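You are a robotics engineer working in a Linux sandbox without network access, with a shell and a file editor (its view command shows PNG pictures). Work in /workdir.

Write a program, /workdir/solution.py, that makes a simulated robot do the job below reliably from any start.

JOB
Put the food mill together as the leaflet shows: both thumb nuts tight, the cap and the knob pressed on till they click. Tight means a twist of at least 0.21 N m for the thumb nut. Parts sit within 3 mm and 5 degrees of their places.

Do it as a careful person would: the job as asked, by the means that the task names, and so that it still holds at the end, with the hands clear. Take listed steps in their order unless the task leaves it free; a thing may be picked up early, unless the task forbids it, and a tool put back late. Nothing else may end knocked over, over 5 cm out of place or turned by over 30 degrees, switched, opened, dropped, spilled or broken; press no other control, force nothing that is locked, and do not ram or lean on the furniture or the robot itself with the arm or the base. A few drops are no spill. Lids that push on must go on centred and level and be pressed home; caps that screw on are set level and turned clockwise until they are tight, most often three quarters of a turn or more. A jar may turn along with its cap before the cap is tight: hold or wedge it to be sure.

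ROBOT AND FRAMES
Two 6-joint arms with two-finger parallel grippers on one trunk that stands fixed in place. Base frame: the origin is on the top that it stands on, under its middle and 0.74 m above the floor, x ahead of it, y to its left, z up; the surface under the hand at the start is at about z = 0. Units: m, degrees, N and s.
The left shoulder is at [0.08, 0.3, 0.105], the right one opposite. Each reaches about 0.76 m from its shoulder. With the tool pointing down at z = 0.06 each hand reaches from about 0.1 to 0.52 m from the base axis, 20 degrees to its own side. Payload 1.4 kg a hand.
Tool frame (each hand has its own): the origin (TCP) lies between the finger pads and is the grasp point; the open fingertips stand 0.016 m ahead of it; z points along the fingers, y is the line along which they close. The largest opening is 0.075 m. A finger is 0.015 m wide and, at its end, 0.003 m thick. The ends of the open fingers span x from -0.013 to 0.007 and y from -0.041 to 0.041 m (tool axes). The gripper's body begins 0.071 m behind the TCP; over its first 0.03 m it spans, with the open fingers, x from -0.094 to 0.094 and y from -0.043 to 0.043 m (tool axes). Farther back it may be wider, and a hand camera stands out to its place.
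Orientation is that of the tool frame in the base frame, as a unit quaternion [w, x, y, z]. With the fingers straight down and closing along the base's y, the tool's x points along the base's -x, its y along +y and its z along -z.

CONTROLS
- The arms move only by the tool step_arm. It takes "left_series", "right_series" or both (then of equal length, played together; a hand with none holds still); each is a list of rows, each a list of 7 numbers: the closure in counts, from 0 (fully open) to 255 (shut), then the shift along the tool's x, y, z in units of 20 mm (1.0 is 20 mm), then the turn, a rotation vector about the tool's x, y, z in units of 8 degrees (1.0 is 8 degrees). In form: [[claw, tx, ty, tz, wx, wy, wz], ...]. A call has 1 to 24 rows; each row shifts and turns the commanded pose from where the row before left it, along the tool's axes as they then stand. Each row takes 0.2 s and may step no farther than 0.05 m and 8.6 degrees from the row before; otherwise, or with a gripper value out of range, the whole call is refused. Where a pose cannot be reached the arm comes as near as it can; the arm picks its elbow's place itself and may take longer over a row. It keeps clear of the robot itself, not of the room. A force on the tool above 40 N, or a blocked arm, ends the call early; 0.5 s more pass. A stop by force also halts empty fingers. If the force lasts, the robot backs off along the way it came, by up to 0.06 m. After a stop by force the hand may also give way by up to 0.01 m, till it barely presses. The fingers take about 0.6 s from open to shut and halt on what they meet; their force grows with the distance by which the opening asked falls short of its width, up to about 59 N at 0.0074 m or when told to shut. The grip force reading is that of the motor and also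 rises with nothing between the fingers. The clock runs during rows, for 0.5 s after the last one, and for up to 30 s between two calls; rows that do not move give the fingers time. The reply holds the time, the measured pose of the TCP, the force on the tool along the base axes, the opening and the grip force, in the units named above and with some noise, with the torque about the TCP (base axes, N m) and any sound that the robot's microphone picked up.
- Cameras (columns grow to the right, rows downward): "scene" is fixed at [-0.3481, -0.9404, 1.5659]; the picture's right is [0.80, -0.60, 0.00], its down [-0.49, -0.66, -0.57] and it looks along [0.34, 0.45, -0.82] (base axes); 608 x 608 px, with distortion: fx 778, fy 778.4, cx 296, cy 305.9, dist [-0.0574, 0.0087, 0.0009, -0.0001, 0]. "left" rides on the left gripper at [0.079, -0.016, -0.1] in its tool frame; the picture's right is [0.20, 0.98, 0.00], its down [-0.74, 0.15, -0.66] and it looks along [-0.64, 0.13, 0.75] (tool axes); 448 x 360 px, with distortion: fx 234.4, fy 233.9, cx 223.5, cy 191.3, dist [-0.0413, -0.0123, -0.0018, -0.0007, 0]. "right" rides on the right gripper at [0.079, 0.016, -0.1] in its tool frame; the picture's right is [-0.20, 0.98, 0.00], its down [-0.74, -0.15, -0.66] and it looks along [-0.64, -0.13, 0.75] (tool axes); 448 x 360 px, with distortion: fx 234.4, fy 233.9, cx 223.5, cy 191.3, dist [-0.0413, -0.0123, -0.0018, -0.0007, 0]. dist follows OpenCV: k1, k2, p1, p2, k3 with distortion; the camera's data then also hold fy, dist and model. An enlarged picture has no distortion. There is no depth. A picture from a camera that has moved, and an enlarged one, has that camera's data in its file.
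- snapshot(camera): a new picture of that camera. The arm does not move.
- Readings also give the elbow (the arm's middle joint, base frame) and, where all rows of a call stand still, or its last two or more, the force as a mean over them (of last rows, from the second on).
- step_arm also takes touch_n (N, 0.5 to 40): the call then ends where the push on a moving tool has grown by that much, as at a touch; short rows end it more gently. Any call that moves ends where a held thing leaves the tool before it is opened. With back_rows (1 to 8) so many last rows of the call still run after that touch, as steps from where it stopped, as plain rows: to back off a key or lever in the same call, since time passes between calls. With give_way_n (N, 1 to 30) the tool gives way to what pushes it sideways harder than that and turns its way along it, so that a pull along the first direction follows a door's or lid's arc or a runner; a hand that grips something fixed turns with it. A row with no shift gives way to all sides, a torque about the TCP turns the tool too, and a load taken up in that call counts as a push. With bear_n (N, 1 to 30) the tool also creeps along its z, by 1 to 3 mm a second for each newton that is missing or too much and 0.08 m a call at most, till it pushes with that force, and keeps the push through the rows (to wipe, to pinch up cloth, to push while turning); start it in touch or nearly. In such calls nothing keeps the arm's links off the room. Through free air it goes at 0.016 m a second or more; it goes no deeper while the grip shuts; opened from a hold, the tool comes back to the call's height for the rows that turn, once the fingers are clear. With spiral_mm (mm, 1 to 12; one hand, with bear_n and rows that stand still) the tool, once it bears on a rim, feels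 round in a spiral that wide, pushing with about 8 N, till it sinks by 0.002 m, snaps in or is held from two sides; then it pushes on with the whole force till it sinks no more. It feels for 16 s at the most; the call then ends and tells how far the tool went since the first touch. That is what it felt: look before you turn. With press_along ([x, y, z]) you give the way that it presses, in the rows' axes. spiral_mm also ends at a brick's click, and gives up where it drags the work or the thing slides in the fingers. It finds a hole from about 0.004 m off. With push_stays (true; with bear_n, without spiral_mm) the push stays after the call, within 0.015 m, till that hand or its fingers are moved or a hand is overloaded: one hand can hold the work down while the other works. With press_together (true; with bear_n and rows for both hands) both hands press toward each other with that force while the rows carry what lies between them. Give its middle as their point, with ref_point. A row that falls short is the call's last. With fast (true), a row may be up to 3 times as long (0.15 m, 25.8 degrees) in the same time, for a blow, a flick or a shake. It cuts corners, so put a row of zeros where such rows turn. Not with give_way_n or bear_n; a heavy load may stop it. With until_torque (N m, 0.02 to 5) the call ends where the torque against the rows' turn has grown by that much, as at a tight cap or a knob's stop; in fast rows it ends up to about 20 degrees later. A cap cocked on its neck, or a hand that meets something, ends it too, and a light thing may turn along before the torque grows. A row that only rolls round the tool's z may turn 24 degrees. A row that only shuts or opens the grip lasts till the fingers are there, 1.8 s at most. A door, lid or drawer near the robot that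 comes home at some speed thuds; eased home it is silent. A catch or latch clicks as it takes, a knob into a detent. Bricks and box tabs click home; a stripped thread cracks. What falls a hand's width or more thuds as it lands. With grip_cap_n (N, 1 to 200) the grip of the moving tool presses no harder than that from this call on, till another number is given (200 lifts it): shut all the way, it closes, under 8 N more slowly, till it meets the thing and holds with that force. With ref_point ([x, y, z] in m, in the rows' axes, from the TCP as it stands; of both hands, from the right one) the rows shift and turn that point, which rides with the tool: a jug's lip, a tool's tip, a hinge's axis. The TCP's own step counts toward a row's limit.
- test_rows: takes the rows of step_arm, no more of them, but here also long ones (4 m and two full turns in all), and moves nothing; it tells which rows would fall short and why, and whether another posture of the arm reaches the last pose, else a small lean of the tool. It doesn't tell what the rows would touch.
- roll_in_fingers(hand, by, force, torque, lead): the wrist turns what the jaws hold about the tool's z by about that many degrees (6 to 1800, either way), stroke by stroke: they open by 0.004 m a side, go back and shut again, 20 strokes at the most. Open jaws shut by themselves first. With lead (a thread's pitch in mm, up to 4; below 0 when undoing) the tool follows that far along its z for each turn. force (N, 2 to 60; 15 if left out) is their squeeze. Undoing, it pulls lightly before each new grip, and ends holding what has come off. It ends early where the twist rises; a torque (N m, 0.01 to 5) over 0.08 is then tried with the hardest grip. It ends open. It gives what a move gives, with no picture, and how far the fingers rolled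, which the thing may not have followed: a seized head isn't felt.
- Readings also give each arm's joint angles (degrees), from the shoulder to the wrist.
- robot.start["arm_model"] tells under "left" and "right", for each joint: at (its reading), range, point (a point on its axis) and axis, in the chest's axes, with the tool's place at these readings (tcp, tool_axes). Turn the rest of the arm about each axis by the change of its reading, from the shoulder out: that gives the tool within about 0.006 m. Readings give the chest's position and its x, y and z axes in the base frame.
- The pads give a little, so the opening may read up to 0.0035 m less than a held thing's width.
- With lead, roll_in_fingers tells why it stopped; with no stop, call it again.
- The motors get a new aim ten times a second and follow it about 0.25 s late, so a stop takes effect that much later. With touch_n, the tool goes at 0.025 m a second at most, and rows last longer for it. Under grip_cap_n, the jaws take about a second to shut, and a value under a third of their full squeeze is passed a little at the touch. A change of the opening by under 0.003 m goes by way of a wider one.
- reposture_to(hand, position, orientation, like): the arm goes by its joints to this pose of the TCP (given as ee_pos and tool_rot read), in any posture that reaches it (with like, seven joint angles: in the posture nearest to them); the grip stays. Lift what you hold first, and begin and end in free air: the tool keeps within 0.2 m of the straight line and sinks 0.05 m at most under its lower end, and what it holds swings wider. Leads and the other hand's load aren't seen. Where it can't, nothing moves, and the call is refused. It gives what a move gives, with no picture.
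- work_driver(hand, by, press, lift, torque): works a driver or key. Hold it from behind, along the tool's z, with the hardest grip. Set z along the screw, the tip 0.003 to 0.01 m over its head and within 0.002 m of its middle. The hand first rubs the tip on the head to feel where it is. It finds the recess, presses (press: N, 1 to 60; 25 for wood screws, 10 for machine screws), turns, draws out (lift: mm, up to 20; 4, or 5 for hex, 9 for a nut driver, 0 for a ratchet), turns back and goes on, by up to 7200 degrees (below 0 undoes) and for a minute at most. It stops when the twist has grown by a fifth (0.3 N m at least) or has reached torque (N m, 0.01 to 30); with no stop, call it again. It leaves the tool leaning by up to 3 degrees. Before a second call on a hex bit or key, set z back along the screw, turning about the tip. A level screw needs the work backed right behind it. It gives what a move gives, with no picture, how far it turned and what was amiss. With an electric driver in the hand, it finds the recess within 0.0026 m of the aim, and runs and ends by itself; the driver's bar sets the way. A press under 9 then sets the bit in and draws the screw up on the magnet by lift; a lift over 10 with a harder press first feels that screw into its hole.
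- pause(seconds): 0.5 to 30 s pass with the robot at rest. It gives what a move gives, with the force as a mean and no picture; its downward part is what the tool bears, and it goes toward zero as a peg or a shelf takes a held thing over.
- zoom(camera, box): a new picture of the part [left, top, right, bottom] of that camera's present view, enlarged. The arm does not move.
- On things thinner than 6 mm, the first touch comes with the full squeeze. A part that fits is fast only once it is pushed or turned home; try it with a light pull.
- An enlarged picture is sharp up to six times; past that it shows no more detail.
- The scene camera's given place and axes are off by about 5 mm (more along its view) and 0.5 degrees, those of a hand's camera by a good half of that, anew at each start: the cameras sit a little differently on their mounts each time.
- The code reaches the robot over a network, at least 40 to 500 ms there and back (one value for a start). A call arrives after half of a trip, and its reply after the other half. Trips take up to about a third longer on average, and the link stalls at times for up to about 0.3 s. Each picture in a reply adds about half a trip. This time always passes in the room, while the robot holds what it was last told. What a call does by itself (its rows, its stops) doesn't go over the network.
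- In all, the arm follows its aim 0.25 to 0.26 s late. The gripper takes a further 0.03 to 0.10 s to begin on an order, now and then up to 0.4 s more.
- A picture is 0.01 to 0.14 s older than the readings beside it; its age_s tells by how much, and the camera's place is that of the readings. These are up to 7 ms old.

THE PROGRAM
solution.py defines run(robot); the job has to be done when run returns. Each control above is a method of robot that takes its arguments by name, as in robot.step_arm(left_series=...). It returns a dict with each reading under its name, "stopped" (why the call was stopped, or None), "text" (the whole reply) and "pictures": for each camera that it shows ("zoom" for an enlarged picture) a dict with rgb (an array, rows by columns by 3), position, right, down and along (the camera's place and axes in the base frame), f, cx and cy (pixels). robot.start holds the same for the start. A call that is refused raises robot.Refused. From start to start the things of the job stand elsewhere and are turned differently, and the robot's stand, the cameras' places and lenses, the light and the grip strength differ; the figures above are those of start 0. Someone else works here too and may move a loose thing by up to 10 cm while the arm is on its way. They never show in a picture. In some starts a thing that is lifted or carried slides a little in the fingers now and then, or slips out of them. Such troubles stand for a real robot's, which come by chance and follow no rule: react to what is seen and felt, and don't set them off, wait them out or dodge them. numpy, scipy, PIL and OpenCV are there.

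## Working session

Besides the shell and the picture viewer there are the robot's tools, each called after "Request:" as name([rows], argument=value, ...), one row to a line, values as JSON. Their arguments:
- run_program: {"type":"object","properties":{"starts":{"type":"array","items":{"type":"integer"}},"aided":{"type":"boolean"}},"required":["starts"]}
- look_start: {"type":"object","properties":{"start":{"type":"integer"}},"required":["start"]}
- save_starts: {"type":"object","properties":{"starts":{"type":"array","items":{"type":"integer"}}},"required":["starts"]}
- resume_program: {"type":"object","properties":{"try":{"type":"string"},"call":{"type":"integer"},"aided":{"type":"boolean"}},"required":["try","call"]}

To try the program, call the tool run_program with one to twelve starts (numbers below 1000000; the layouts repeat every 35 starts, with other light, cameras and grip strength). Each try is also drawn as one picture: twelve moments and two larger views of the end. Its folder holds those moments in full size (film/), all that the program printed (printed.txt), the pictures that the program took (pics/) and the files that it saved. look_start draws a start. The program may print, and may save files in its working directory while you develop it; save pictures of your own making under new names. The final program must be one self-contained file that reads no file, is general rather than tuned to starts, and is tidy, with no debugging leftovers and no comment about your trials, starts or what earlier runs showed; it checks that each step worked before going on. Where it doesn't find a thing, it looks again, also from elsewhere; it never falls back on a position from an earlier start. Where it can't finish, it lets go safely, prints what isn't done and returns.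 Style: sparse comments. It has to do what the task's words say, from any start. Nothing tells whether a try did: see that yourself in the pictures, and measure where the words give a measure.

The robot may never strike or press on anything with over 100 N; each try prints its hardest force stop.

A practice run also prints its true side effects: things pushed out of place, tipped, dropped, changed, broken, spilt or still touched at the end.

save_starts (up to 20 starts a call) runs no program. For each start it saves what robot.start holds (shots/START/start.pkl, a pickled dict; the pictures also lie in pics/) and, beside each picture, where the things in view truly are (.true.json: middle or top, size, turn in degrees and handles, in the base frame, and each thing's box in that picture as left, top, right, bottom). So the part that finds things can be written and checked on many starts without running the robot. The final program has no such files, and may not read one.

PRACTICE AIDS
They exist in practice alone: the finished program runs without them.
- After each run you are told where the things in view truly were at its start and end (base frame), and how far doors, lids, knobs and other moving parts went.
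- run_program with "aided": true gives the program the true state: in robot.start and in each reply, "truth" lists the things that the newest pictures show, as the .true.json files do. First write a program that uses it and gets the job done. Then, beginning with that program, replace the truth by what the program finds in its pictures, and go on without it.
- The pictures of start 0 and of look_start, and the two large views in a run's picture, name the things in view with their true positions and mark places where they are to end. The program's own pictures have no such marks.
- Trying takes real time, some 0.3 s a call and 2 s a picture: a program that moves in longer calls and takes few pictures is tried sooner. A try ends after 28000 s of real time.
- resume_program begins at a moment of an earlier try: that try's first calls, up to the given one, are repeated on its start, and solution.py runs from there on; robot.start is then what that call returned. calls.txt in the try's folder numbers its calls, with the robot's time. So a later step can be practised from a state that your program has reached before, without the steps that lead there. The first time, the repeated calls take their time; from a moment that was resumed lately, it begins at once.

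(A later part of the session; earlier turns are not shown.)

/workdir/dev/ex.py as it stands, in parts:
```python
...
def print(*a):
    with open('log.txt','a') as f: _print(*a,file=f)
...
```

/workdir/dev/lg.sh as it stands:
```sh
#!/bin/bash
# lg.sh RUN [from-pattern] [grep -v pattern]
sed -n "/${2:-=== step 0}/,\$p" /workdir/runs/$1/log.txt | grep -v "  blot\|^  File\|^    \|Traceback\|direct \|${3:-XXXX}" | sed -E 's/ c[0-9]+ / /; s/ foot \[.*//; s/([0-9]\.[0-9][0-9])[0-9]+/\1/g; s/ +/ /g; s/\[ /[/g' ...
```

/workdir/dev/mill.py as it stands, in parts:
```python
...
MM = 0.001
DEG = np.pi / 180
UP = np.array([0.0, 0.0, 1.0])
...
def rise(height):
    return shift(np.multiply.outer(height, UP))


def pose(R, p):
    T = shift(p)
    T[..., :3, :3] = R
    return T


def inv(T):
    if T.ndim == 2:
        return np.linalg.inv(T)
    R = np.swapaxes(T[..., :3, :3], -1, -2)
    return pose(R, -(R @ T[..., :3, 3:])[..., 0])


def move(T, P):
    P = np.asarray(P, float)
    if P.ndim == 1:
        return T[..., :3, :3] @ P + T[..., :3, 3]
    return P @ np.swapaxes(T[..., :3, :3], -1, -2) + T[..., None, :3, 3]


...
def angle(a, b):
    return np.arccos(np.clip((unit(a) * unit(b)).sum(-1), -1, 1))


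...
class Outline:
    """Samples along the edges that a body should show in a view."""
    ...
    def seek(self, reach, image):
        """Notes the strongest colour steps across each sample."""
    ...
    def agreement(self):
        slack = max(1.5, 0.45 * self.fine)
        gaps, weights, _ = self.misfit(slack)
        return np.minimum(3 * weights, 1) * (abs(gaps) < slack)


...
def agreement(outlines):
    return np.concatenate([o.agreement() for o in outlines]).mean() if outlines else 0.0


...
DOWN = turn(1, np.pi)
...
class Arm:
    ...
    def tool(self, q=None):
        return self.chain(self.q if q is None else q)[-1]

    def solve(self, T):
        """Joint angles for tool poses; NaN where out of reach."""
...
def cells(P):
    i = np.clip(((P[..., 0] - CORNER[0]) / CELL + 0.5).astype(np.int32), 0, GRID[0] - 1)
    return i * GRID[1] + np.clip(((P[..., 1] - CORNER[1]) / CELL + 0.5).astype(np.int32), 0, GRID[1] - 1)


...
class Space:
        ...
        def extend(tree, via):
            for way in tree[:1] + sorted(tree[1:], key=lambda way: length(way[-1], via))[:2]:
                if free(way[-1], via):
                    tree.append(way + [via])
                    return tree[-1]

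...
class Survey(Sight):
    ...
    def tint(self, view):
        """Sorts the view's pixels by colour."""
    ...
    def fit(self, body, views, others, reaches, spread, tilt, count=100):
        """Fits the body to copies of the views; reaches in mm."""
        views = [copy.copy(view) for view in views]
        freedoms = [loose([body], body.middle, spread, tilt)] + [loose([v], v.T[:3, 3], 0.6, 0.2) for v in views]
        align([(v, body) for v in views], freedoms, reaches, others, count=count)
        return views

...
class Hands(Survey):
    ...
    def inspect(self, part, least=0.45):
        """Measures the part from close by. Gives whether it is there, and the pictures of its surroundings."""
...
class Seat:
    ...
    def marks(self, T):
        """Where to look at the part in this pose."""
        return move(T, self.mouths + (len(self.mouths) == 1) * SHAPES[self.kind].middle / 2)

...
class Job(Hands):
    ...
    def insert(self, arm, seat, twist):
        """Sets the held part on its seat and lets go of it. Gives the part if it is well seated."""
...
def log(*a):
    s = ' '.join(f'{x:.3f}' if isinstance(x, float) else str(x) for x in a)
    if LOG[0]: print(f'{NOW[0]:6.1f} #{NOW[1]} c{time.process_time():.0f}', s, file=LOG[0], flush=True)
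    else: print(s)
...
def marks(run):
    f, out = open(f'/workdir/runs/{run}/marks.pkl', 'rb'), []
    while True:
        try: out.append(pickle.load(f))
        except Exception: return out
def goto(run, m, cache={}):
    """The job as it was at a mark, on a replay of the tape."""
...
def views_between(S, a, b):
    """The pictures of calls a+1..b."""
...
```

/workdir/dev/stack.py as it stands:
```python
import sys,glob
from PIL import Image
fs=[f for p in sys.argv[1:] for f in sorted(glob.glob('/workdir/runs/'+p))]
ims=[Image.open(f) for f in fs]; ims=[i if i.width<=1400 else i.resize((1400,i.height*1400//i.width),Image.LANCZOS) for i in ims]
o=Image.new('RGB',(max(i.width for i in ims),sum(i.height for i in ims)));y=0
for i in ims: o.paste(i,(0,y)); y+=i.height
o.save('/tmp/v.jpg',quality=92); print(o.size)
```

```bash
cd /workdir; cat > /tmp/insp.py <<'EOF'
import sys; sys.path.insert(0,'/workdir/dev')
from mill import *
import mill; mill.log=lambda *a:None
def inspections(run,kinds):
    ends=[int(l.split('#')[1].split()[0]) for l in open(f'/workdir/runs/{run}/log.txt') if ' inspect ' in l]
    for m in marks(run):
        if m[1]!='inspect': continue
        S,args=goto(run,m); part=args[0]
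        if part.kind not in kinds: continue
        e=[x for x in ends if x>m[0]]
        if not e: continue
        vs=[S.tint(v) for v in views_between(S,m[0],e[0])]
        S.close_ups=lambda *a,vs=vs:([v for v in vs if not v.zoomed],[v for v in vs if v.zoomed]); S.carve=lambda v:None
        yield S,part,e[0],[v for v in vs if v.zoomed]
        for k in ('close_ups','carve','recognise'): S.__dict__.pop(k,None)
EOF
cat > /tmp/flip.py <<'EOF'
import sys; sys.path.insert(0,'/tmp')
from insp import *
class Got(Exception): pass
WAIST={'nut':11,'cap':8,'knob':26}
def length(body,views,others):
    tot=np.zeros(2)
    for v in views:
        o=Outline(v,body,others,2000)
        if len(o)>8:
            o.seek(3,v.rgb); tot+=np.array([o.agreement().sum(),len(o)])*2.5/o.fine
    return tot
for s in sys.argv[1:]:
    for S,part,n,vs in inspections('022_start'+s,WAIST):
        orig=S.recognise; got=[]
        def rec(kind,poses,views,others):
            got.extend([poses,views,others]); raise Got
        S.recognise=rec
        try: S.inspect(part)
        except Got: pass
        if not got: continue
        poses,views,others=got; k=part.kind
        b,l=orig(k,poses,views,others)
        W=rise(WAIST[k]*MM); f,lf=orig(k,[b.T@W@DOWN@inv(W)],views,others)
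        La=length(b,S.fit(b,views,others,(1.2,),1,1),others); Lb=length(f,S.fit(f,views,others,(1.2,),1,1),others)
        print(s,n,k,'tilt %.0f l %.2f | %.0f l %.2f'%(angle(b.T[:3,2],UP)/DEG,l,angle(f.T[:3,2],UP)/DEG,lf),La.astype(int),Lb.astype(int),'dz %.1f %.1f'%tuple((move(x.T,x.mesh.points)[:,2].min()-S.floor.ravel()[cells(x.middle)])/MM for x in (b,f)),flush=True)
EOF
(timeout 550 python /tmp/flip.py 10 7 12 14 16 19 > /tmp/o1 2>&1 &  timeout 550 python /tmp/flip.py 58 55 81 87 85 > /tmp/o2 2>&1; wait); cat /tmp/o1 /tmp/o2
```

```text
10 494 nut tilt 0 l 0.84 | 180 l 0.50 [331 357] [305 521] dz -0.9 3.1
10 629 nut tilt 86 l 0.49 | 90 l 0.55 [107 432] [239 404] dz 1.8 3.3
10 660 nut tilt 1 l 0.75 | 179 l 0.64 [212 356] [215 534] dz -1.0 2.9
7 511 nut tilt 0 l 0.52 | 179 l 0.29 [128 344] [149 517] dz 1.4 6.0
7 650 nut tilt 1 l 0.86 | 179 l 0.53 [127 333] [ 98 480] dz 2.6 7.1
7 831 knob tilt 1 l 0.83 | 177 l 0.28 [239 260] [118 368] dz 4.4 15.1
7 869 cap tilt 1 l 0.89 | 177 l 0.70 [165 165] [208 262] dz 4.0 2.3
12 553 nut tilt 1 l 0.72 | 179 l 0.45 [190 362] [160 492] dz 2.1 6.4
12 708 nut tilt 1 l 0.84 | 179 l 0.49 [338 362] [302 531] dz 2.0 6.2
12 858 knob tilt 1 l 0.75 | 179 l 0.28 [134 264] [ 85 373] dz 4.8 16.3
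12 894 cap tilt 90 l 0.86 | 91 l 0.70 [200 208] [129 215] dz 3.4 3.7
12 926 cap tilt 1 l 0.89 | 178 l 0.67 [165 165] [198 262] dz 3.1 1.2
14 573 nut tilt 1 l 0.45 | 178 l 0.32 [183 362] [223 512] dz 1.1 5.2
14 591 nut tilt 10 l 0.46 | 172 l 0.33 [188 346] [195 516] dz 1.0 6.5
14 713 nut tilt 1 l 0.81 | 179 l 0.50 [329 359] [301 518] dz 3.2 7.3
14 886 knob tilt 1 l 0.83 | 178 l 0.36 [184 248] [130 362] dz 3.6 14.7
14 927 cap tilt 0 l 0.88 | 179 l 0.70 [165 166] [217 276] dz 2.5 -0.2
16 648 nut tilt 1 l 0.48 | 178 l 0.44 [195 343] [221 507] dz 4.7 9.7
16 775 nut tilt 1 l 0.52 | 179 l 0.34 [191 353] [190 523] dz 5.3 9.4
16 1329 knob tilt 1 l 0.60 | 179 l 0.29 [175 274] [125 382] dz 3.9 13.2
16 1343 knob tilt 5 l 0.60 | 175 l 0.27 [125 257] [105 344] dz 1.1 10.9
16 1382 cap tilt 1 l 0.89 | 178 l 0.69 [168 168] [209 269] dz 5.3 3.0
19 489 nut tilt 1 l 0.80 | 179 l 0.49 [328 362] [283 503] dz 3.7 7.9
19 617 nut tilt 2 l 0.51 | 178 l 0.29 [161 355] [153 518] dz 4.3 7.9
19 647 nut tilt 1 l 0.80 | 179 l 0.45 [311 345] [256 501] dz 1.2 5.3
19 820 knob tilt 1 l 0.84 | 178 l 0.35 [239 259] [133 367] dz 2.7 13.3
19 857 cap tilt 1 l 0.89 | 177 l 0.69 [170 170] [210 271] dz 3.6 1.8
58 508 nut tilt 0 l 0.52 | 179 l 0.33 [132 352] [129 505] dz -0.1 4.3
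58 517 nut tilt 94 l 0.06 | 85 l 0.04 [ 51 346] [ 39 426] dz 17.9 17.3
58 532 nut tilt 2 l 0.57 | 179 l 0.47 [134 344] [116 508] dz 0.7 5.3
58 657 nut tilt 1 l 0.76 | 179 l 0.44 [296 342] [255 497] dz 3.2 7.2
58 829 knob tilt 80 l 0.46 | 99 l 0.24 [168 335] [102 332] dz 2.6 2.2
58 838 knob tilt 83 l 0.47 | 97 l 0.24 [136 273] [ 73 378] dz 3.1 1.5
58 923 knob tilt 81 l 0.39 | 94 l 0.33 [159 376] [100 277] dz 0.2 1.1
58 938 knob tilt 81 l 0.60 | 102 l 0.35 [211 316] [128 328] dz 3.4 2.2
58 962 knob tilt 94 l 0.82 | 85 l 0.39 [241 362] [102 263] dz 4.0 3.5
58 993 knob tilt 1 l 0.87 | 179 l 0.34 [265 271] [144 375] dz 3.3 14.2
58 1032 cap tilt 2 l 0.65 | 176 l 0.45 [106 171] [133 271] dz 5.6 4.1
55 496 nut tilt 1 l 0.86 | 179 l 0.52 [333 347] [296 521] dz 4.6 8.7
55 620 nut tilt 2 l 0.54 | 179 l 0.52 [218 359] [215 527] dz 3.8 8.3
55 780 knob tilt 1 l 0.87 | 179 l 0.37 [265 269] [156 378] dz 2.4 12.9
55 818 cap tilt 1 l 0.89 | 177 l 0.71 [120 165] [200 260] dz 3.4 2.3
81 98 cap tilt 1 l 0.89 | 178 l 0.62 [166 166] [182 279] dz 1.4 -2.0
81 563 nut tilt 1 l 0.79 | 179 l 0.48 [333 375] [292 514] dz 2.1 6.2
81 700 nut tilt 1 l 0.77 | 179 l 0.49 [333 368] [295 551] dz 2.4 6.5
81 885 knob tilt 1 l 0.82 | 179 l 0.26 [235 258] [109 362] dz 2.9 13.6
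81 925 cap tilt 1 l 0.89 | 178 l 0.72 [164 164] [207 258] dz 1.4 -0.2
87 98 nut tilt 1 l 0.77 | 179 l 0.41 [314 350] [256 515] dz 1.7 5.7
87 134 cap tilt 1 l 0.89 | 178 l 0.65 [132 163] [195 273] dz 2.1 0.6
87 582 nut tilt 1 l 0.84 | 178 l 0.49 [ 98 346] [108 512] dz 5.7 9.8
85 91 nut tilt 1 l 0.84 | 179 l 0.46 [341 366] [280 552] dz 3.4 6.9
85 688 nut tilt 32 l 0.21 | 149 l 0.20 [161 347] [147 359] dz -15.8 -14.0
85 717 nut tilt 98 l 0.42 | 85 l 0.42 [334 658] [231 452] dz 53.5 52.9
85 725 nut tilt 98 l 0.38 | 82 l 0.40 [276 535] [188 401] dz 47.3 47.5
85 736 nut tilt 96 l 0.45 | 83 l 0.56 [231 389] [168 292] dz 41.9 41.7
85 744 nut tilt 95 l 0.41 | 86 l 0.37 [199 386] [143 291] dz 41.7 41.4
85 753 nut tilt 97 l 0.41 | 84 l 0.38 [281 569] [209 466] dz 47.3 47.7
85 780 nut tilt 97 l 0.38 | 84 l 0.43 [328 683] [252 490] dz 53.5 53.3
85 846 nut tilt 34 l 0.17 | 146 l 0.08 [ 68 350] [ 50 405] dz -0.4 0.6
85 875 nut tilt 1 l 0.76 | 179 l 0.46 [299 346] [245 491] dz 5.6 9.3
85 1019 nut tilt 88 l 0.37 | 92 l 0.37 [280 633] [255 561] dz 58.4 57.6
85 1086 nut tilt 90 l 0.01 | 91 l 0.03 [ 10 354] [ 12 301] dz -0.7 -1.5
85 1118 nut tilt 74 l 0.35 | 107 l 0.31 [269 620] [235 546] dz 56.4 56.7
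85 1140 nut tilt 1 l 0.28 | 179 l 0.23 [102 175] [121 232] dz -0.3 3.9
```

```bash
cd /workdir; sed -n 215,300p src/30_vision.py; grep -n "UNROUND\|SYMMETRIES\|^ROUND\|^HALVES\|^QUARTERS" src/*.py | head -20; sed -n 1,58p src/30_vision.py
```

```text
        view.maps[coarse] = np.array(maps)
    return view.maps[coarse]


SIDES = unit(np.c_[turn(2, np.arange(240) * 2.39996)[:, :2, 0], np.tan(np.arcsin(np.linspace(-0.995, 0.995, 240)))])


def contour(mesh, side):
    """Points on the edges that the mesh shows to this side, and the edges' directions."""
    if side not in mesh.contours:
        eye = mesh.middle + 0.25 * SIDES[side]
        front = (mesh.normals @ eye > mesh.levels)[mesh.flanks]
        a, b = mesh.points[mesh.edges[(front[:, 0] != front[:, 1]) | (mesh.sharp & front[:, 0])].T]
        length = norm(np.cross(b - a, SIDES[side]), axis=1)
        at = np.linspace(0.003, 0.997, 160) * length.sum()
        k = np.searchsorted(np.cumsum(length), at)
        P = b[k] + ((np.cumsum(length)[k] - at) / length[k])[:, None] * (a - b)[k]
        keep = np.flatnonzero(~hidden(P - eye, mesh, shift(-eye), 0.4 * MM))
        keep = keep[np.linspace(0, len(keep) - 1, 48).astype(int)]
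        mesh.contours[side] = P[keep], unit(b - a)[k[keep]]
    return mesh.contours[side]


def tally(view, P, ways, shifts, grain, covered=None):
    """For each set of edge points (base frame) and each shift: how much of it lies on edges, to about this grain."""
    middle = P[0].mean(0)
    coarse = int(np.clip(np.round(grain * view.f / norm(view.T[:3, 3] - middle) / 1.3), 1, 8))
    maps = edge_maps(view, coarse)
    if covered is not None:
        maps = np.where(cv2.resize(np.uint8(covered), maps.shape[:0:-1], interpolation=cv2.INTER_NEAREST), np.uint8(50), maps)
    u = view.project(P)
    along = view.project(P + MM * ways) - u
    ways = np.round(np.arctan2(along[..., 0], -along[..., 1]) * 8 / np.pi).astype(np.int32) % 8
    steps = np.round((view.project(middle + shifts) - view.project(middle)) / coarse).astype(np.int32).clip(-99, 99)
    rim = 2 * abs(steps).max() + 2
    maps = np.pad(maps, ((0, 0), (rim, rim), (rim, rim)), constant_values=50)
    _, rows, columns = maps.shape
    u = np.clip(np.round((u + 0.5) / coarse - 0.5) + rim, rim // 2, [columns - rim // 2 - 1, rows - rim // 2 - 1]).astype(np.int32)
    at, steps = (ways * rows + u[..., 1]) * columns + u[..., 0], steps[:, 1] * columns + steps[:, 0]
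    total = np.zeros((len(P), len(steps)), np.uint16)
    for point in at.T:
        total += maps.take(point[:, None] + steps)
    return total / np.float32(255 * at.shape[1])


def votes(view, mesh, poses, shifts, grain, covered=None):
    """The tally for a mesh in each of these poses."""
    sides, which = np.unique(((move(inv(poses), view.T[:3, 3]) - mesh.middle) @ SIDES.T).argmax(1), return_inverse=True)
    P, ways = np.swapaxes([contour(mesh, side) for side in sides], 0, 1)[:, which]
    return tally(view, move(poses, P), move(poses, P + ways) - move(poses, P), shifts, grain, covered)


def best_step(bodies, views, others, shifts, grain, motions=np.eye(4)[None], caution=1.0):
    """The motion and shift after which the bodies' outlines lie best on the views' edges; small ones are preferred."""
    outlines = [o for o in (Outline(view, body, others, 90) for view in views for body in bodies) if len(o) > 5]
    total = np.ones((len(motions), len(shifts)))
    for o in outlines:
        poses = motions @ o.body.T
        total += len(o) * tally(o.view, move(poses, o.points), o.ways @ np.swapaxes(poses[:, :3, :3], 1, 2), shifts, grain)
    total *= 1 - caution * (22 * norm(shifts, axis=1) + 0.25 * norm(rotvec(motions), axis=1)[:, None])
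    m, k = np.unravel_index(total.argmax(), total.shape)
    return shift(shifts[k]) @ motions[m]


def carry(members, motion):
    for member in members:
        member.T = motion @ member.T


def lattice(reach, step, heights=(0,)):
    """Shifts within a disc, at each of these heights."""
    line = np.arange(-round(reach / step), round(reach / step) + 1) * step
    return np.array([[x, y, z] for x in line for y in line for z in heights if np.hypot(x, y) < reach + step / 2])


def find_spin(part, views, reach):
    """Turns a part about its own axis, by so many degrees at most, till its trims lie on the views' edges."""
    if part.kind in TRIMS and reach:
        spins = degrees(-reach, reach + 0.1, 0.75)
        score = sum(votes(view, TRIMS[part.kind], part.T @ turn(2, spins), lattice(MM, MM), 1.3 * MM, view.mask(view.obstacles(())))
                    for view in views)
        part.T = part.T @ turn(2, spins[(score.max(1) * (1 - 0.06 * abs(spins))).argmax()])
src/80_grips.py:53:ROUND, HALVES, QUARTERS = (turn(2, degrees(0, 360, step)) for step in (15, 180, 90))
src/80_grips.py:55:UNROUND = {'hopper': HALVES, 'paddle': HALVES, 'bridge': reversible(HALVES, 10), 'crank': ROUND[:1]}
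src/80_grips.py:56:SYMMETRIES = {**dict.fromkeys(SHAPES, ROUND), 'tube': reversible(ROUND, 95), 'bush': reversible(ROUND, 27), **UNROUND}
src/80_grips.py:87:    if part.kind not in UNROUND and abs(T[2, 2]) < 0.99:
src/80_grips.py:89:    return each(T, SYMMETRIES[part.kind])
src/85_hands.py:196:        folds = (SYMMETRIES[part.kind][:, 2, 2] > 0).sum()
src/90_job.py:274:        if part.kind not in UNROUND:


# ---------------------------------------------------------------- fitting shapes to pictures

class Body:
    def __init__(self, mesh, T, kind=None, grip=None):
        self.mesh, self.T, self.kind, self.grip = mesh, T, kind, grip

    @property
    def middle(self):
        return move(self.T, self.mesh.middle)


def camera_pose(picture):
    u, _, v = np.linalg.svd(np.c_[picture['right'], picture['down'], picture['along']])
    return pose(u @ v, picture['position'])


class View:
    """An undistorted picture, its camera's pose T, and the robot's own parts that may stand in the way."""
    known = None

    def __init__(self, picture):
        self.rgb, self.f = np.asarray(picture['rgb']), picture['f']
        self.centre = np.array([picture['cx'], picture['cy']])
        self.K = np.array([[self.f, 0, self.centre[0]], [0, self.f, self.centre[1]], [0, 0, 1]])
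        if picture.get('dist') is not None:
            lens = self.K.copy()
            lens[1, 1] = picture['fy']
            self.rgb = cv2.undistort(self.rgb, lens, np.asarray(picture['dist']), None, self.K)
        self.size = np.array(self.rgb.shape[1::-1])
        self.T = camera_pose(picture)
        self.riders, self.screens, self.arm, self.q, self.maps = [], [], None, None, {}

    def pixel(self, P):
        return self.centre + self.f * P[..., :2] / np.maximum(P[..., 2:], MM)

    def project(self, P):
        return self.pixel(move(inv(self.T), P))

    def shows(self, u, rim=3):
        return ((u > rim) & (u < self.size - 1 - rim)).all(-1)

    def obstacles(self, bodies):
        """Meshes with their poses in the camera's frame."""
        back = inv(self.T)
        return self.riders + [(b.mesh, back @ b.T) for b in self.screens + list(bodies)]

    def mask(self, obstacles):
        out = np.zeros(self.rgb.shape[:2], np.uint8)
        for mesh, M in obstacles:
            P = move(M, mesh.points)[mesh.faces[mesh.normals @ inv(M)[:3, 3] > mesh.levels]]
            for corners in np.round(self.pixel(P[P[..., 2].min(1) > 0.01]) * 8).astype(np.int32):
                cv2.fillConvexPoly(out, corners, 1, shift=3)
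        return out

    def on_level(self, z):
        """The homography from (x, y) at this height to pixels."""
```

```bash
cd /workdir; W=135 dev/lg.sh 022_start7 "=== step 10" "stack\|direct\|ground" | head -32; echo; W=135 dev/lg.sh 022_start16 "=== step 10" "stack\|direct\|ground\|pecked" | head -48
```

```text
1418.0 #746 === step 10 crank
1429.0 #753 inspect crank 0.79 [0.39 -0.64 0.04] [-1.08 -0.87 0.95] 1.38
1429.0 #753 plan crank 5.91 right True pitch 10.00 False None
1436.5 #756 pregrasp crank 0.73 [1.09 2.87 0.02] [0.88]
1445.1 #761 at grasp [3.35 -1.20 6.52] [3.7 -5. 0.4]
1447.5 #762 TROUBLE the fingers are blocked at the crank
1455.4 #768 inspect crank 0.78 [0.39 -0.63 0.04] [-1.66 -2.31 1.19] 1.08
1455.4 #768 plan crank 10.06 right True pitch 25.00 False None
1461.0 #771 pregrasp crank 0.76 [2.68 -0.85 0.05] [2.71]
1468.7 #776 at grasp [0.76 0.16 0.60] [-1.3 2.2 -1.5]
1470.0 #777 gripped 23.10 [0.70 -0.01 0.78]
1474.0 #780 in hand crank 0.91 moved [-0.91 -0.20 0.78] [0.65 -0.30 -0.41] [0.35]
1485.3 #785 measure crank [1, 1] 0.90 0.85 moved [-0.04 -1.62 0.07 ] [0.37 0.62 -0.07] st [-0.7 -1.5 -0.7]
1488.5 #788 measure crank [1, 1] 0.93 0.82 moved [-0.37 -0.45 0.51] [-0.14 0.38 0.29] st [-0.7 -2.6 -0.9]
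1497.4 #792 line up 0.56 [7.16] settled 0.78
1500.8 #793 slid 14.40 14.08 [0.3 -0.8] [0.1 -0.2 0.7]
1503.2 #794 slid 6.08 8.30 [-0.2 0.1] [-1.4 -0.2 4.3]
1505.8 #795 slid -2.97 5.13 [-1. 0.4] [-1.9 -0.6 8.2]
1505.8 #795 TROUBLE the seat of the crank is out of reach
1538.3 #807 measure crank [1, 1] 0.92 0.86 moved [-0.67 -1.27 2.74] [-0.34 4.28 0.35] st [-0.3 -1.7 -0.9]
1543.5 #810 measure crank [1, 1] 0.87 0.85 moved [0.27 0.94 0.10] [-0.13 -0.08 -0.13] st [-0.7 -1.4 -0.7]
1550.3 #813 line up 1.80 [6.97] settled 0.71
1553.1 #814 slid 14.40 12.87 [-0.1 -1.6] [2.1 -0.1 0.5]
1556.3 #816 slid 4.87 5.41 [0.4 0.2] [0.9 0.8 0.2]
1558.5 #817 slid -4.00 -0.04 [-0.6 -0.2] [0.6 -0.9 4.7]
1563.9 #822 measure crank [1, 1] 0.90 0.83 moved [-0.08 -1.45 0.38] [0.02 1.54 -0.15] st [-0.4 -1.7 -0.2]
1563.9 #822 seated? crank 0.90 0.06 [-0.23] 1.50
1563.9 #822 TRUE crank [258. -232. 154.] yaw 84.0 tilt 2 z [0.13, 0.17]
1563.9 #822 === step 11 knob
1582.6 #831 inspect knob 0.82 [0.30 -0.70 0.02] [-1.22 -0.90 4.45] 0.96
1582.6 #831 plan knob 3.15 right True pitch 22.50 False None
1589.2 #835 pregrasp knob 0.71 [2.52 -0.49 0.00] [5.34]

1649.7 #929 === step 10 crank
1659.1 #935 inspect crank 0.66 [0.39 -0.64 0.03] [-1.33 -6.57 -5.40] 3.42
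1659.1 #935 plan crank 5.99 right True pitch 15.00 False None
1667.1 #938 pregrasp crank 0.75 [1.53 3.24 0.08] [3.65]
1673.2 #942 at grasp [-0.07 0.48 -2.59] [1. -0.4 -0.5]
1674.5 #943 gripped 23.50 [0.31 0.19 -2.20]
1678.5 #946 in hand crank 0.95 moved [0.12 -0.32 4.24] [2.12 0.84 0.09] [0.80]
1691.4 #953 measure crank [1, 1, 1] 0.85 0.82 moved [0.44 -2.55 2.07] [-1.48 0.12 -0.17] st [-0.2 0.4 -0.6]
1694.9 #957 measure crank [1, 1, 1] 0.88 0.81 moved [0.36 0.09 -0.02] [-0.08 -0.08 0.12] st [0.6 0.1 -0.6]
1697.8 #958 line up 2.35 [9.12] settled 0.67
1700.6 #959 slid 14.40 14.46 [0.2 -0.2] [1.1 0.8 0.7]
1702.7 #960 slid 6.46 8.38 [0.2 -0.2] [1.6 0.8 3.4]
1704.8 #961 slid -2.83 7.38 [0.5 -0.9] [0.7 1. 10.1]
1713.5 #963 rubbed 7.38 7.91 2.94 [-2.2 -1.2 3.4]
1716.4 #964 slid -0.08 7.75 [-0.7 2.8] [1.3 0. 8.2]
1724.7 #967 slid -0.24 7.70 [-0.7 0.4] [0.8 -0.7 7.8]
1733.1 #969 rubbed 7.70 7.62 2.42 [0. 0.2 3.5]
1735.9 #970 slid -0.38 7.42 [-0.9 2.8] [0.3 0.2 9. ]
1744.3 #975 slid -0.57 7.45 [0.6 0.1] [0.4 -0.8 8.6]
1753.2 #977 rubbed 7.45 7.62 2.68 [0.2 -0.5 4.6]
1755.9 #978 slid -0.37 7.43 [1.4 2.9] [0.5 0.8 9.6]
1775.4 #986 slid -0.56 7.78 [-0.5 -0.4] [1.4 -0.7 8.1]
1775.4 #989 measure crank [1, 1, 1] 0.85 0.73 moved [0.12 0.19 -0.86] [-0.50 0.43 -0.57] st [0.9 0.8 -1.4]
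1775.4 #989 reached 7.68
1789.2 #995 measure crank [1, 1, 1] 0.87 0.75 moved [0.46 0.07 -0.16] [-0.52 0.07 -0.16] st [0.2 0.2 -0.4]
1796.1 #998 line up 2.85 [4.11] settled 0.21
1799.1 #999 slid 14.40 14.27 [0.7 -1.1] [1.3 -0.3 -0.1]
1802.2 #1001 slid 6.27 7.07 [0.8 -0.2] [1.4 0.6 1.5]
1804.4 #1002 slid -4.00 5.58 [-0.3 -0.6] [1.2 -1.3 9.9]
1812.9 #1004 rubbed 5.58 6.40 2.91 [1.8 -0.8 3.7]
1815.8 #1005 slid -1.59 5.77 [-0. 3.2] [0.8 0.5 8.8]
1823.6 #1009 slid -2.22 6.03 [0.7 -0.1] [0.3 -0.7 8.4]
1832.3 #1011 rubbed 6.03 5.91 3.31 [1. -0.8 3.4]
1835.0 #1012 slid -2.08 5.81 [-0.3 3.4] [0.3 -0.6 9.2]
1844.1 #1017 slid -2.18 5.95 [0.4 0.4] [1.5 0.8 8.4]
1852.8 #1019 rubbed 5.95 6.16 3.64 [-2.4 0.4 4. ]
1855.5 #1020 slid -1.83 5.90 [-1. 2.9] [0.8 -0.6 7.6]
1864.2 #1024 slid -2.09 5.72 [-1.2 -0.4] [2.2 -0.3 7.9]
1864.2 #1027 measure crank [1, 1, 1] 0.85 0.70 moved [-0.19 -0.56 0.68] [-0.57 0.00 0.34 ] st [0.6 -0.3 -0.7]
1864.2 #1027 reached 6.73
1875.1 #1032 measure crank [1, 1, 1] 0.82 0.74 moved [-0.70 -0.13 0.59 ] [0.40 0.61 0.42] st [-0.2 -0.7 -0.3]
1875.1 #1032 line up 0.35 [4.24] settled 0.35
1881.0 #1033 slid 14.40 14.47 [0.6 -0.2] [0.7 0.1 0.5]
1883.2 #1034 slid 6.47 7.78 [0.2 -0. ] [0.7 1. 1.5]
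1885.3 #1035 slid -3.91 7.14 [0.5 -0.2] [0.9 0.3 9.8]
1893.8 #1037 rubbed 7.14 7.17 3.01 [-2.2 0.5 2.9]
1896.5 #1038 slid -0.82 6.91 [-0.2 3. ] [0.7 -0.4 8. ]
1908.2 #1044 slid -1.08 7.04 [-0.2 -0. ] [0.6 -0.5 7.7]
```

```bash
cd /workdir; W=135 dev/lg.sh 022_start16 "=== step 10" "stack\|direct\|ground\|pecked\|slid\|rubbed" | tail -n +18 | head -50; ls runs/022_start16/fits | awk -F_ '$1>=950 && $1<1335' | tr '\n' ' '; python dev/stack.py '022_start16/fits/0957*' '022_start16/fits/0989*' '022_start16/fits/1027*'
```

```text
1875.1 #1032 line up 0.35 [4.24] settled 0.35
1948.7 #1062 measure crank [1, 1, 1] 0.86 0.75 moved [0.25 -0.63 -1.25] [0.07 -0.70 -0.62] st [0.3 -1.3 -0.8]
1948.7 #1062 reached 6.21
1958.9 #1064 TROUBLE the crank does not go down onto its seat
1984.8 #1076 measure crank [1, 1, 1] 0.87 0.73 moved [-0.42 -0.58 1.00] [0.03 -0.43 0.36 ] st [-0.1 0.7 -0.5]
1988.3 #1080 measure crank [1, 1, 1] 0.87 0.75 moved [-0.10 -0.20 0.01] [-0.34 0.16 -0.15] st [0.1 -0. -0.5]
1992.3 #1082 line up 1.80 [7.89] settled 0.40
2061.7 #1110 measure crank [1, 1, 1] 0.83 0.72 moved [0.38 0.12 -1.02] [0.14 -1.24 -0.11] st [1. -0.5 -0.8]
2061.7 #1110 reached 5.71
2073.0 #1115 measure crank [1, 1, 1] 0.78 0.74 moved [0.00 0.56 -0.50] [-0.11 0.52 0.36 ] st [0.2 -0.4 -0.5]
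2076.9 #1117 line up 0.65 [3.88] settled 0.37
2155.9 #1154 measure crank [1, 1, 1] 0.82 0.68 moved [0.31 -0.69 -2.08] [0.73 -2.45 -0.25 ] st [0.3 -1.2 -0.6]
2155.9 #1154 reached 4.61
2166.0 #1159 measure crank [1, 1, 1] 0.85 0.77 moved [-0.37 -1. 1.65] [-0.59 0.23 0.08] st [-0.2 -2.2 -0.5]
2172.9 #1163 line up 2.71 [6.92] settled 2.19
2172.9 #1166 measure crank [1, 1, 1] 0.88 0.79 moved [0.22 0.43 -0.44] [0.16 0.15 -0.00] st [-0.3 -2.5 -0.7]
2180.5 #1170 line up 1.70 [2.65] settled 0.69
2258.4 #1205 measure crank [1, 1, 1] 0.88 0.74 moved [-0.26 -1.16 -0.05] [-0.13 0.22 -0.23] st [0.1 -2.3 -1.2]
2258.4 #1205 reached 7.08
2267.3 #1207 TROUBLE the crank does not go down onto its seat
2279.0 #1211 in hand crank 0.90 moved [1.96 0.85 -1.00] [-0.12 -1.09 0.00] [-0.16]
2300.4 #1225 inspect crank 0.82 [0.39 -0.64 0.04] [1.76 -1.56 -0.12] 1.52
2300.4 #1225 plan crank 12.05 right True pitch 10.00 False None
2305.9 #1228 pregrasp crank 0.71 [-1.14 2.04 0.02] [-1.32]
2313.8 #1233 at grasp [-0.04 -0.99 5.01] [-1.7 1.7 -1.1]
2316.3 #1234 TROUBLE the fingers are blocked at the crank
2324.0 #1240 inspect crank 0.83 [0.39 -0.64 0.04] [1.07 -2.44 0.21] 1.48
2324.0 #1240 plan crank 14.14 right False pitch 35.00 False [0.39 -0.64 0.04]
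2329.7 #1243 pregrasp crank 0.43 [0.20 -0.60 0.01] [2.42]
2337.0 #1248 at grasp [-0.31 0.79 -1.74 ] [1. -0.2 0.2]
2338.3 #1249 gripped 23.40 [-0.01 0.99 -1.64 ]
2342.2 #1252 in hand crank 0.94 moved [1.94 0.14 2.30] [0.67 1.49 -0.05] [-0.30]
2346.2 #1254 in hand crank 0.93 moved [0.93 0.36 -0.14] [0.05 0.12 -0.07] [-0.10]
2365.9 #1267 inspect crank 0.39 [0.26 -0.52 0.03] [-2.47 0.38 -5.99] 10.60
2381.0 #1275 searched crank look_around 6 []
2391.3 #1281 inspect crank 0.78 [0.26 -0.51 0.03] [0.82 0.87 0.39] 0.89
2391.3 #1281 plan crank 6.02 right True pitch 10.00 False [0.26 -0.51 0.03]
2399.9 #1285 pregrasp crank 0.43 [-0.11 -0.98 0.00] [-0.71]
2407.1 #1290 at grasp [-0.75 0.55 1.75] [-2.4 1.5 6.8]
2408.5 #1291 gripped 23.30 [-2.65 -1.24 1.48]
2412.3 #1294 in hand crank 0.93 moved [1.21 -1.35 -0.78 ] [0.03 0.31 -0.62] [-0.15]
2431.6 #1303 measure crank [1, 1, 1] 0.82 0.78 moved [1.08 -1.73 1.92] [-0.36 -0.08 0.31] st [0.3 -0.8 -0.9]
2435.4 #1307 measure crank [1, 1, 1] 0.87 0.77 moved [-0.08 0.12 -0.44] [-0.16 0.11 0.03] st [0.1 -0.9 -0.9]
2440.5 #1310 line up 3.17 [6.95] settled 0.36
2453.7 #1320 measure crank [1, 1, 1] 0.89 0.74 moved [-0.22 -1.16 0.46] [-0.94 2.11 0.13] st [-0. -2.6 -1.2]
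2453.7 #1320 seated? crank 0.89 1.54 [0.50] 1.51
2453.7 #1320 TRUE crank [254. -232. 154.] yaw 94.0 tilt 2 z [0.13, 0.17]
2453.7 #1320 === step 11 knob
2474.4 #1329 inspect knob 0.59 [0.34 -0.74 0.02] [-2.43 -3.29 3.77] 0.86
2474.4 #1329 plan knob 4.54 right True pitch 22.50 False None
0953_measure_crank.jpg 0957_measure_crank.jpg 0989_measure_crank.jpg 0995_measure_crank.jpg 1027_measure_crank.jpg 1032_measure_crank.jpg 1062_measure_crank.jpg 1076_measure_crank.jpg 1080_measure_crank.jpg 1110_measure_crank.jpg 1115_measure_crank.jpg 1154_measure_crank.jpg 1159_measure_crank.jpg 1166_measure_crank.jpg 1205_measure_crank.jpg 1211_hand_crank.jpg 1225_inspect_crank.jpg 1228_pregrasp_crank.jpg 1240_inspect_crank.jpg 1243_pregrasp_crank.jpg 1252_hand_crank.jpg 1254_hand_crank.jpg 1267_inspect_crank.jpg 1281_inspect_crank.jpg 1285_pregrasp_crank.jpg 1294_hand_crank.jpg 1303_measure_crank.jpg 1307_measure_crank.jpg 1320_measure_crank.jpg 1329_inspect_knob.jpg 1332_pregrasp_knob.jpg (1344, 1341)
```

View /tmp/v.jpg

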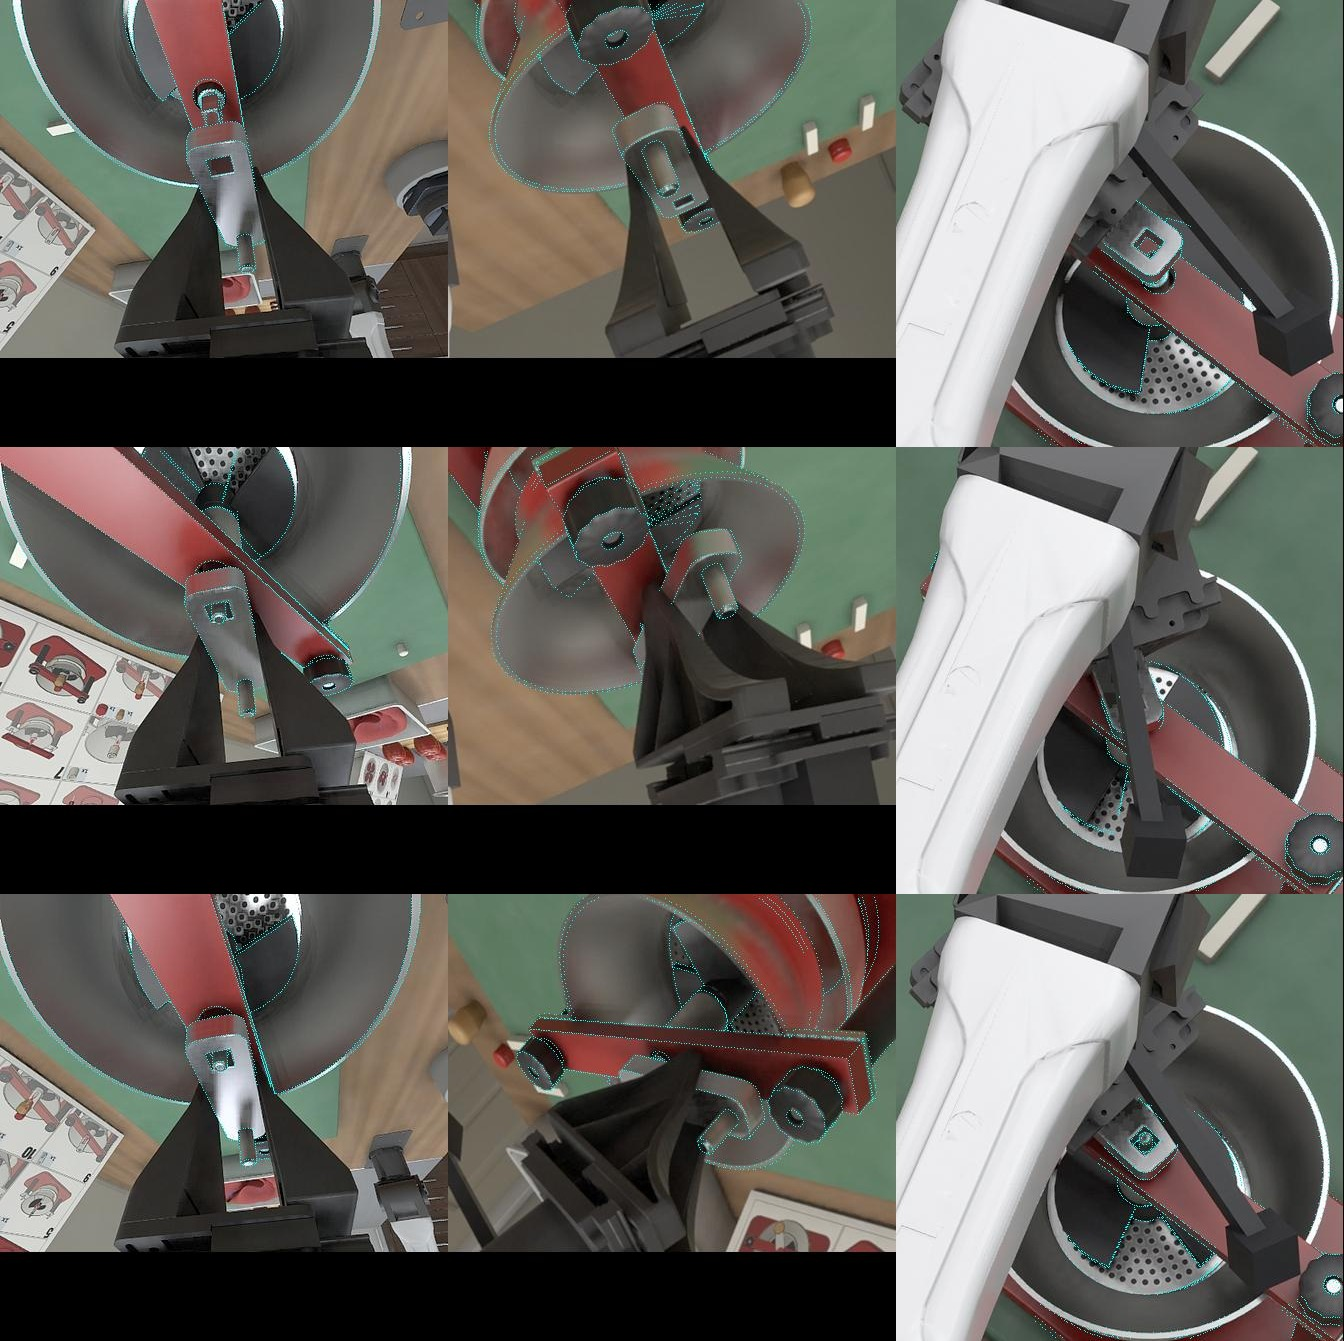

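```bash
cd /workdir; cat > /tmp/se.py <<'EOF'
import sys; sys.path.insert(0,'/tmp'); from lag5 import *
def show(s,a0,b0):
    C=None
    for k,kind,x,reading,t in al[s]:
        if kind=='anchor': C=x.copy()
        elif kind=='stop': C=None
        elif C is not None:
            for r in x: C=C@pose(Rotation.from_rotvec(r[4:]*8*DEG).as_matrix(),r[1:4]*0.02)
            if a0<=k<=b0: print(s,k,len(x),'cmd',np.round(C[:3,3]/MM,1),'got',np.round(a.tool(reading)[:3,3]/MM,1),'q',np.round(reading[1:4]/DEG,1),'lag',np.round((a.solve(C)-reading)/DEG,1)[:5])
show('7',755,762); show('16',937,943); show('16',1227,1234); show('16',1330,1337)
EOF
timeout 100 python /tmp/se.py; grep -h "at grasp" runs/022_*/log.txt | sed 's/.*at grasp \[//; s/\].*//' | awk '{z=$3<0?-$3:$3; l=sqrt($1*$1+$2*$2); n++; if(z>1.5)a++; if(z>2.5)b++; if(z>4)c++; if(l>1.5)d++; if(l>2.5)e++} END {print n,a,b,c,d,e}'
```

```text
7 755 21 cmd [ 381.2 -654.1   94.2] got [ 379.5 -656.8   98.6] q [46.1 45.2 76.3] lag [ 0.2  0.8 -0.5  0.6 -0.5]
7 757 9 cmd [ 388.9 -650.4   58.6] got [ 386.1 -649.8   54.7] q [45.7 55.9 67.3] lag [ 0.1 -0.4 -0.1 -0.5 -0.3]
7 758 2 cmd [ 387.5 -656.9   65.3] got [ 388.1 -655.3   61.7] q [45.8 54.2 67.5] lag [-0.2 -0.8  0.6 -0.7 -0.1]
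7 759 6 cmd [ 388.7 -652.2   52.7] got [ 386.8 -651.1   48.2] q [45.6 57.5 65.3] lag [ 0.1 -0.4 -0.2 -0.2  0.1]
7 760 2 cmd [ 387.7 -653.5   56.4] got [ 385.8 -652.1   48.3] q [45.7 57.3 65.5] lag [ 0.1 -0.4 -1.   0.6 -0. ]
7 761 2 cmd [ 390.6 -652.7   59.5] got [ 391.  -653.9   58.1] q [45.6 55.4 66.2] lag [ 0.1 -0.4  0.4 -0.  -0. ]
7 762 8 cmd [ 381.1 -655.3  100.9] got [ 383.4 -655.   105.2] q [45.5 44.8 76.4] lag [-0.3  0.8 -0.6  0.8 -0.4]
16 937 24 cmd [ 373.6 -646.6   83.4] got [ 374.2 -645.9   87.4] q [42.4 54.  72.2] lag [-0.2  1.  -0.9  0.7 -0.3]
16 939 8 cmd [ 386.2 -640.6   43.2] got [ 385.2 -641.7   51.8] q [43.2 60.8 64.5] lag [ 0.3  1.1  0.1 -0.3  0.3]
16 940 2 cmd [ 387.8 -639.7   30.7] got [ 386.4 -639.7   38. ] q [44.  62.5 62.7] lag [ 0.2  1.3 -0.6 -0.   0.3]
16 941 2 cmd [ 386.4 -641.7   33.9] got [ 386.2 -640.7   38. ] q [44.6 61.5 63.4] lag [ 0.   0.9 -0.7  0.2  0.2]
16 942 2 cmd [ 390.2 -645.3   43.4] got [ 387.5 -641.6   38.7] q [44.6 61.3 63.3] lag [ 0.  -0.2 -0.6 -0.4  0.2]
16 943 2 cmd [ 390.2 -645.3   43.4] got [ 387.9 -641.9   39.1] q [44.7 61.  63.5] lag [-0.  -0.4 -0.3 -0.6  0.2]
16 1227 10 cmd [ 384.9 -644.4   84.1] got [ 385.5 -647.4   88.1] q [52.5 35.7 83.8] lag [ 0.5 -0.4  1.8 -0.8  0.9]
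16 1229 11 cmd [ 390.5 -642.5   49.5] got [ 389.  -643.4   44.4] q [51.1 48.5 73.6] lag [ 0.4 -1.7  2.  -1.6  0.6]
16 1230 2 cmd [ 390.6 -642.3   53.9] got [ 389.  -642.8   45.8] q [49.8 50.4 72.2] lag [ 0.4 -1.9  1.5 -1.2  0.6]
16 1231 2 cmd [ 392.1 -642.8   48.9] got [ 390.4 -644.2   44.6] q [49.7 50.8 71.3] lag [ 0.5 -1.7  2.2 -1.7  0.6]
16 1232 2 cmd [ 392.  -641.8   43.8] got [ 391.2 -642.6   38.2] q [49.6 52.6 69.8] lag [ 0.3 -1.3  1.1 -0.7  0.4]
16 1233 2 cmd [ 390.5 -644.3   49.5] got [ 390.5 -644.3   46. ] q [49.7 50.7 71.5] lag [-0.  -0.6  0.3 -0.2 -0. ]
16 1234 9 cmd [ 381.2 -645.8   89. ] got [ 384.5 -646.9   93.2] q [51.5 36.5 83.5] lag [-0.2 -0.5  1.8 -0.5 -0.3]
16 1330 2 cmd [ 361.6 -718.2  128.4] got [ 364.  -719.2  132.5] q [37.5 56.8 57.7] lag [-0.1 -0.1  1.  -0.2  0. ]
16 1331 12 cmd [ 331.  -727.6   69.8] got [ 333.3 -729.3   77.5] q [43.6 55.9 57.1] lag [-0.2 -0.1  1.8 -1.  -0.2]
16 1333 8 cmd [ 341.7 -736.6   35.7] got [ 340.6 -737.7   41.4] q [47.7 56.7 52.8] lag [ 0.2 -0.1  1.5 -1.4  0.1]
16 1334 2 cmd [ 342.  -739.1   23.8] got [ 343.3 -742.7   34.5] q [48.5 57.1 50.9] lag [ 0.2  0.1  2.1 -1.3  0.4]
16 1335 2 cmd [ 341.  -736.6   28.3] got [ 341.  -738.7   29.5] q [48.1 58.7 50.4] lag [ 0.3 -0.5  1.1 -0.6  0.5]
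16 1336 2 cmd [ 343.4 -740.4   40.5] got [ 343.4 -743.9   44.4] q [48.1 55.6 52.2] lag [ 0.3 -0.4  1.6 -0.7  0.4]
16 1337 7 cmd [ 335.8 -727.8   91.6] got [ 337.3 -730.8   81.5] q [44.5 53.3 58.5] lag [ 0.1 -2.   1.3 -0.2  0.4]
149 38 13 4 19 7
```

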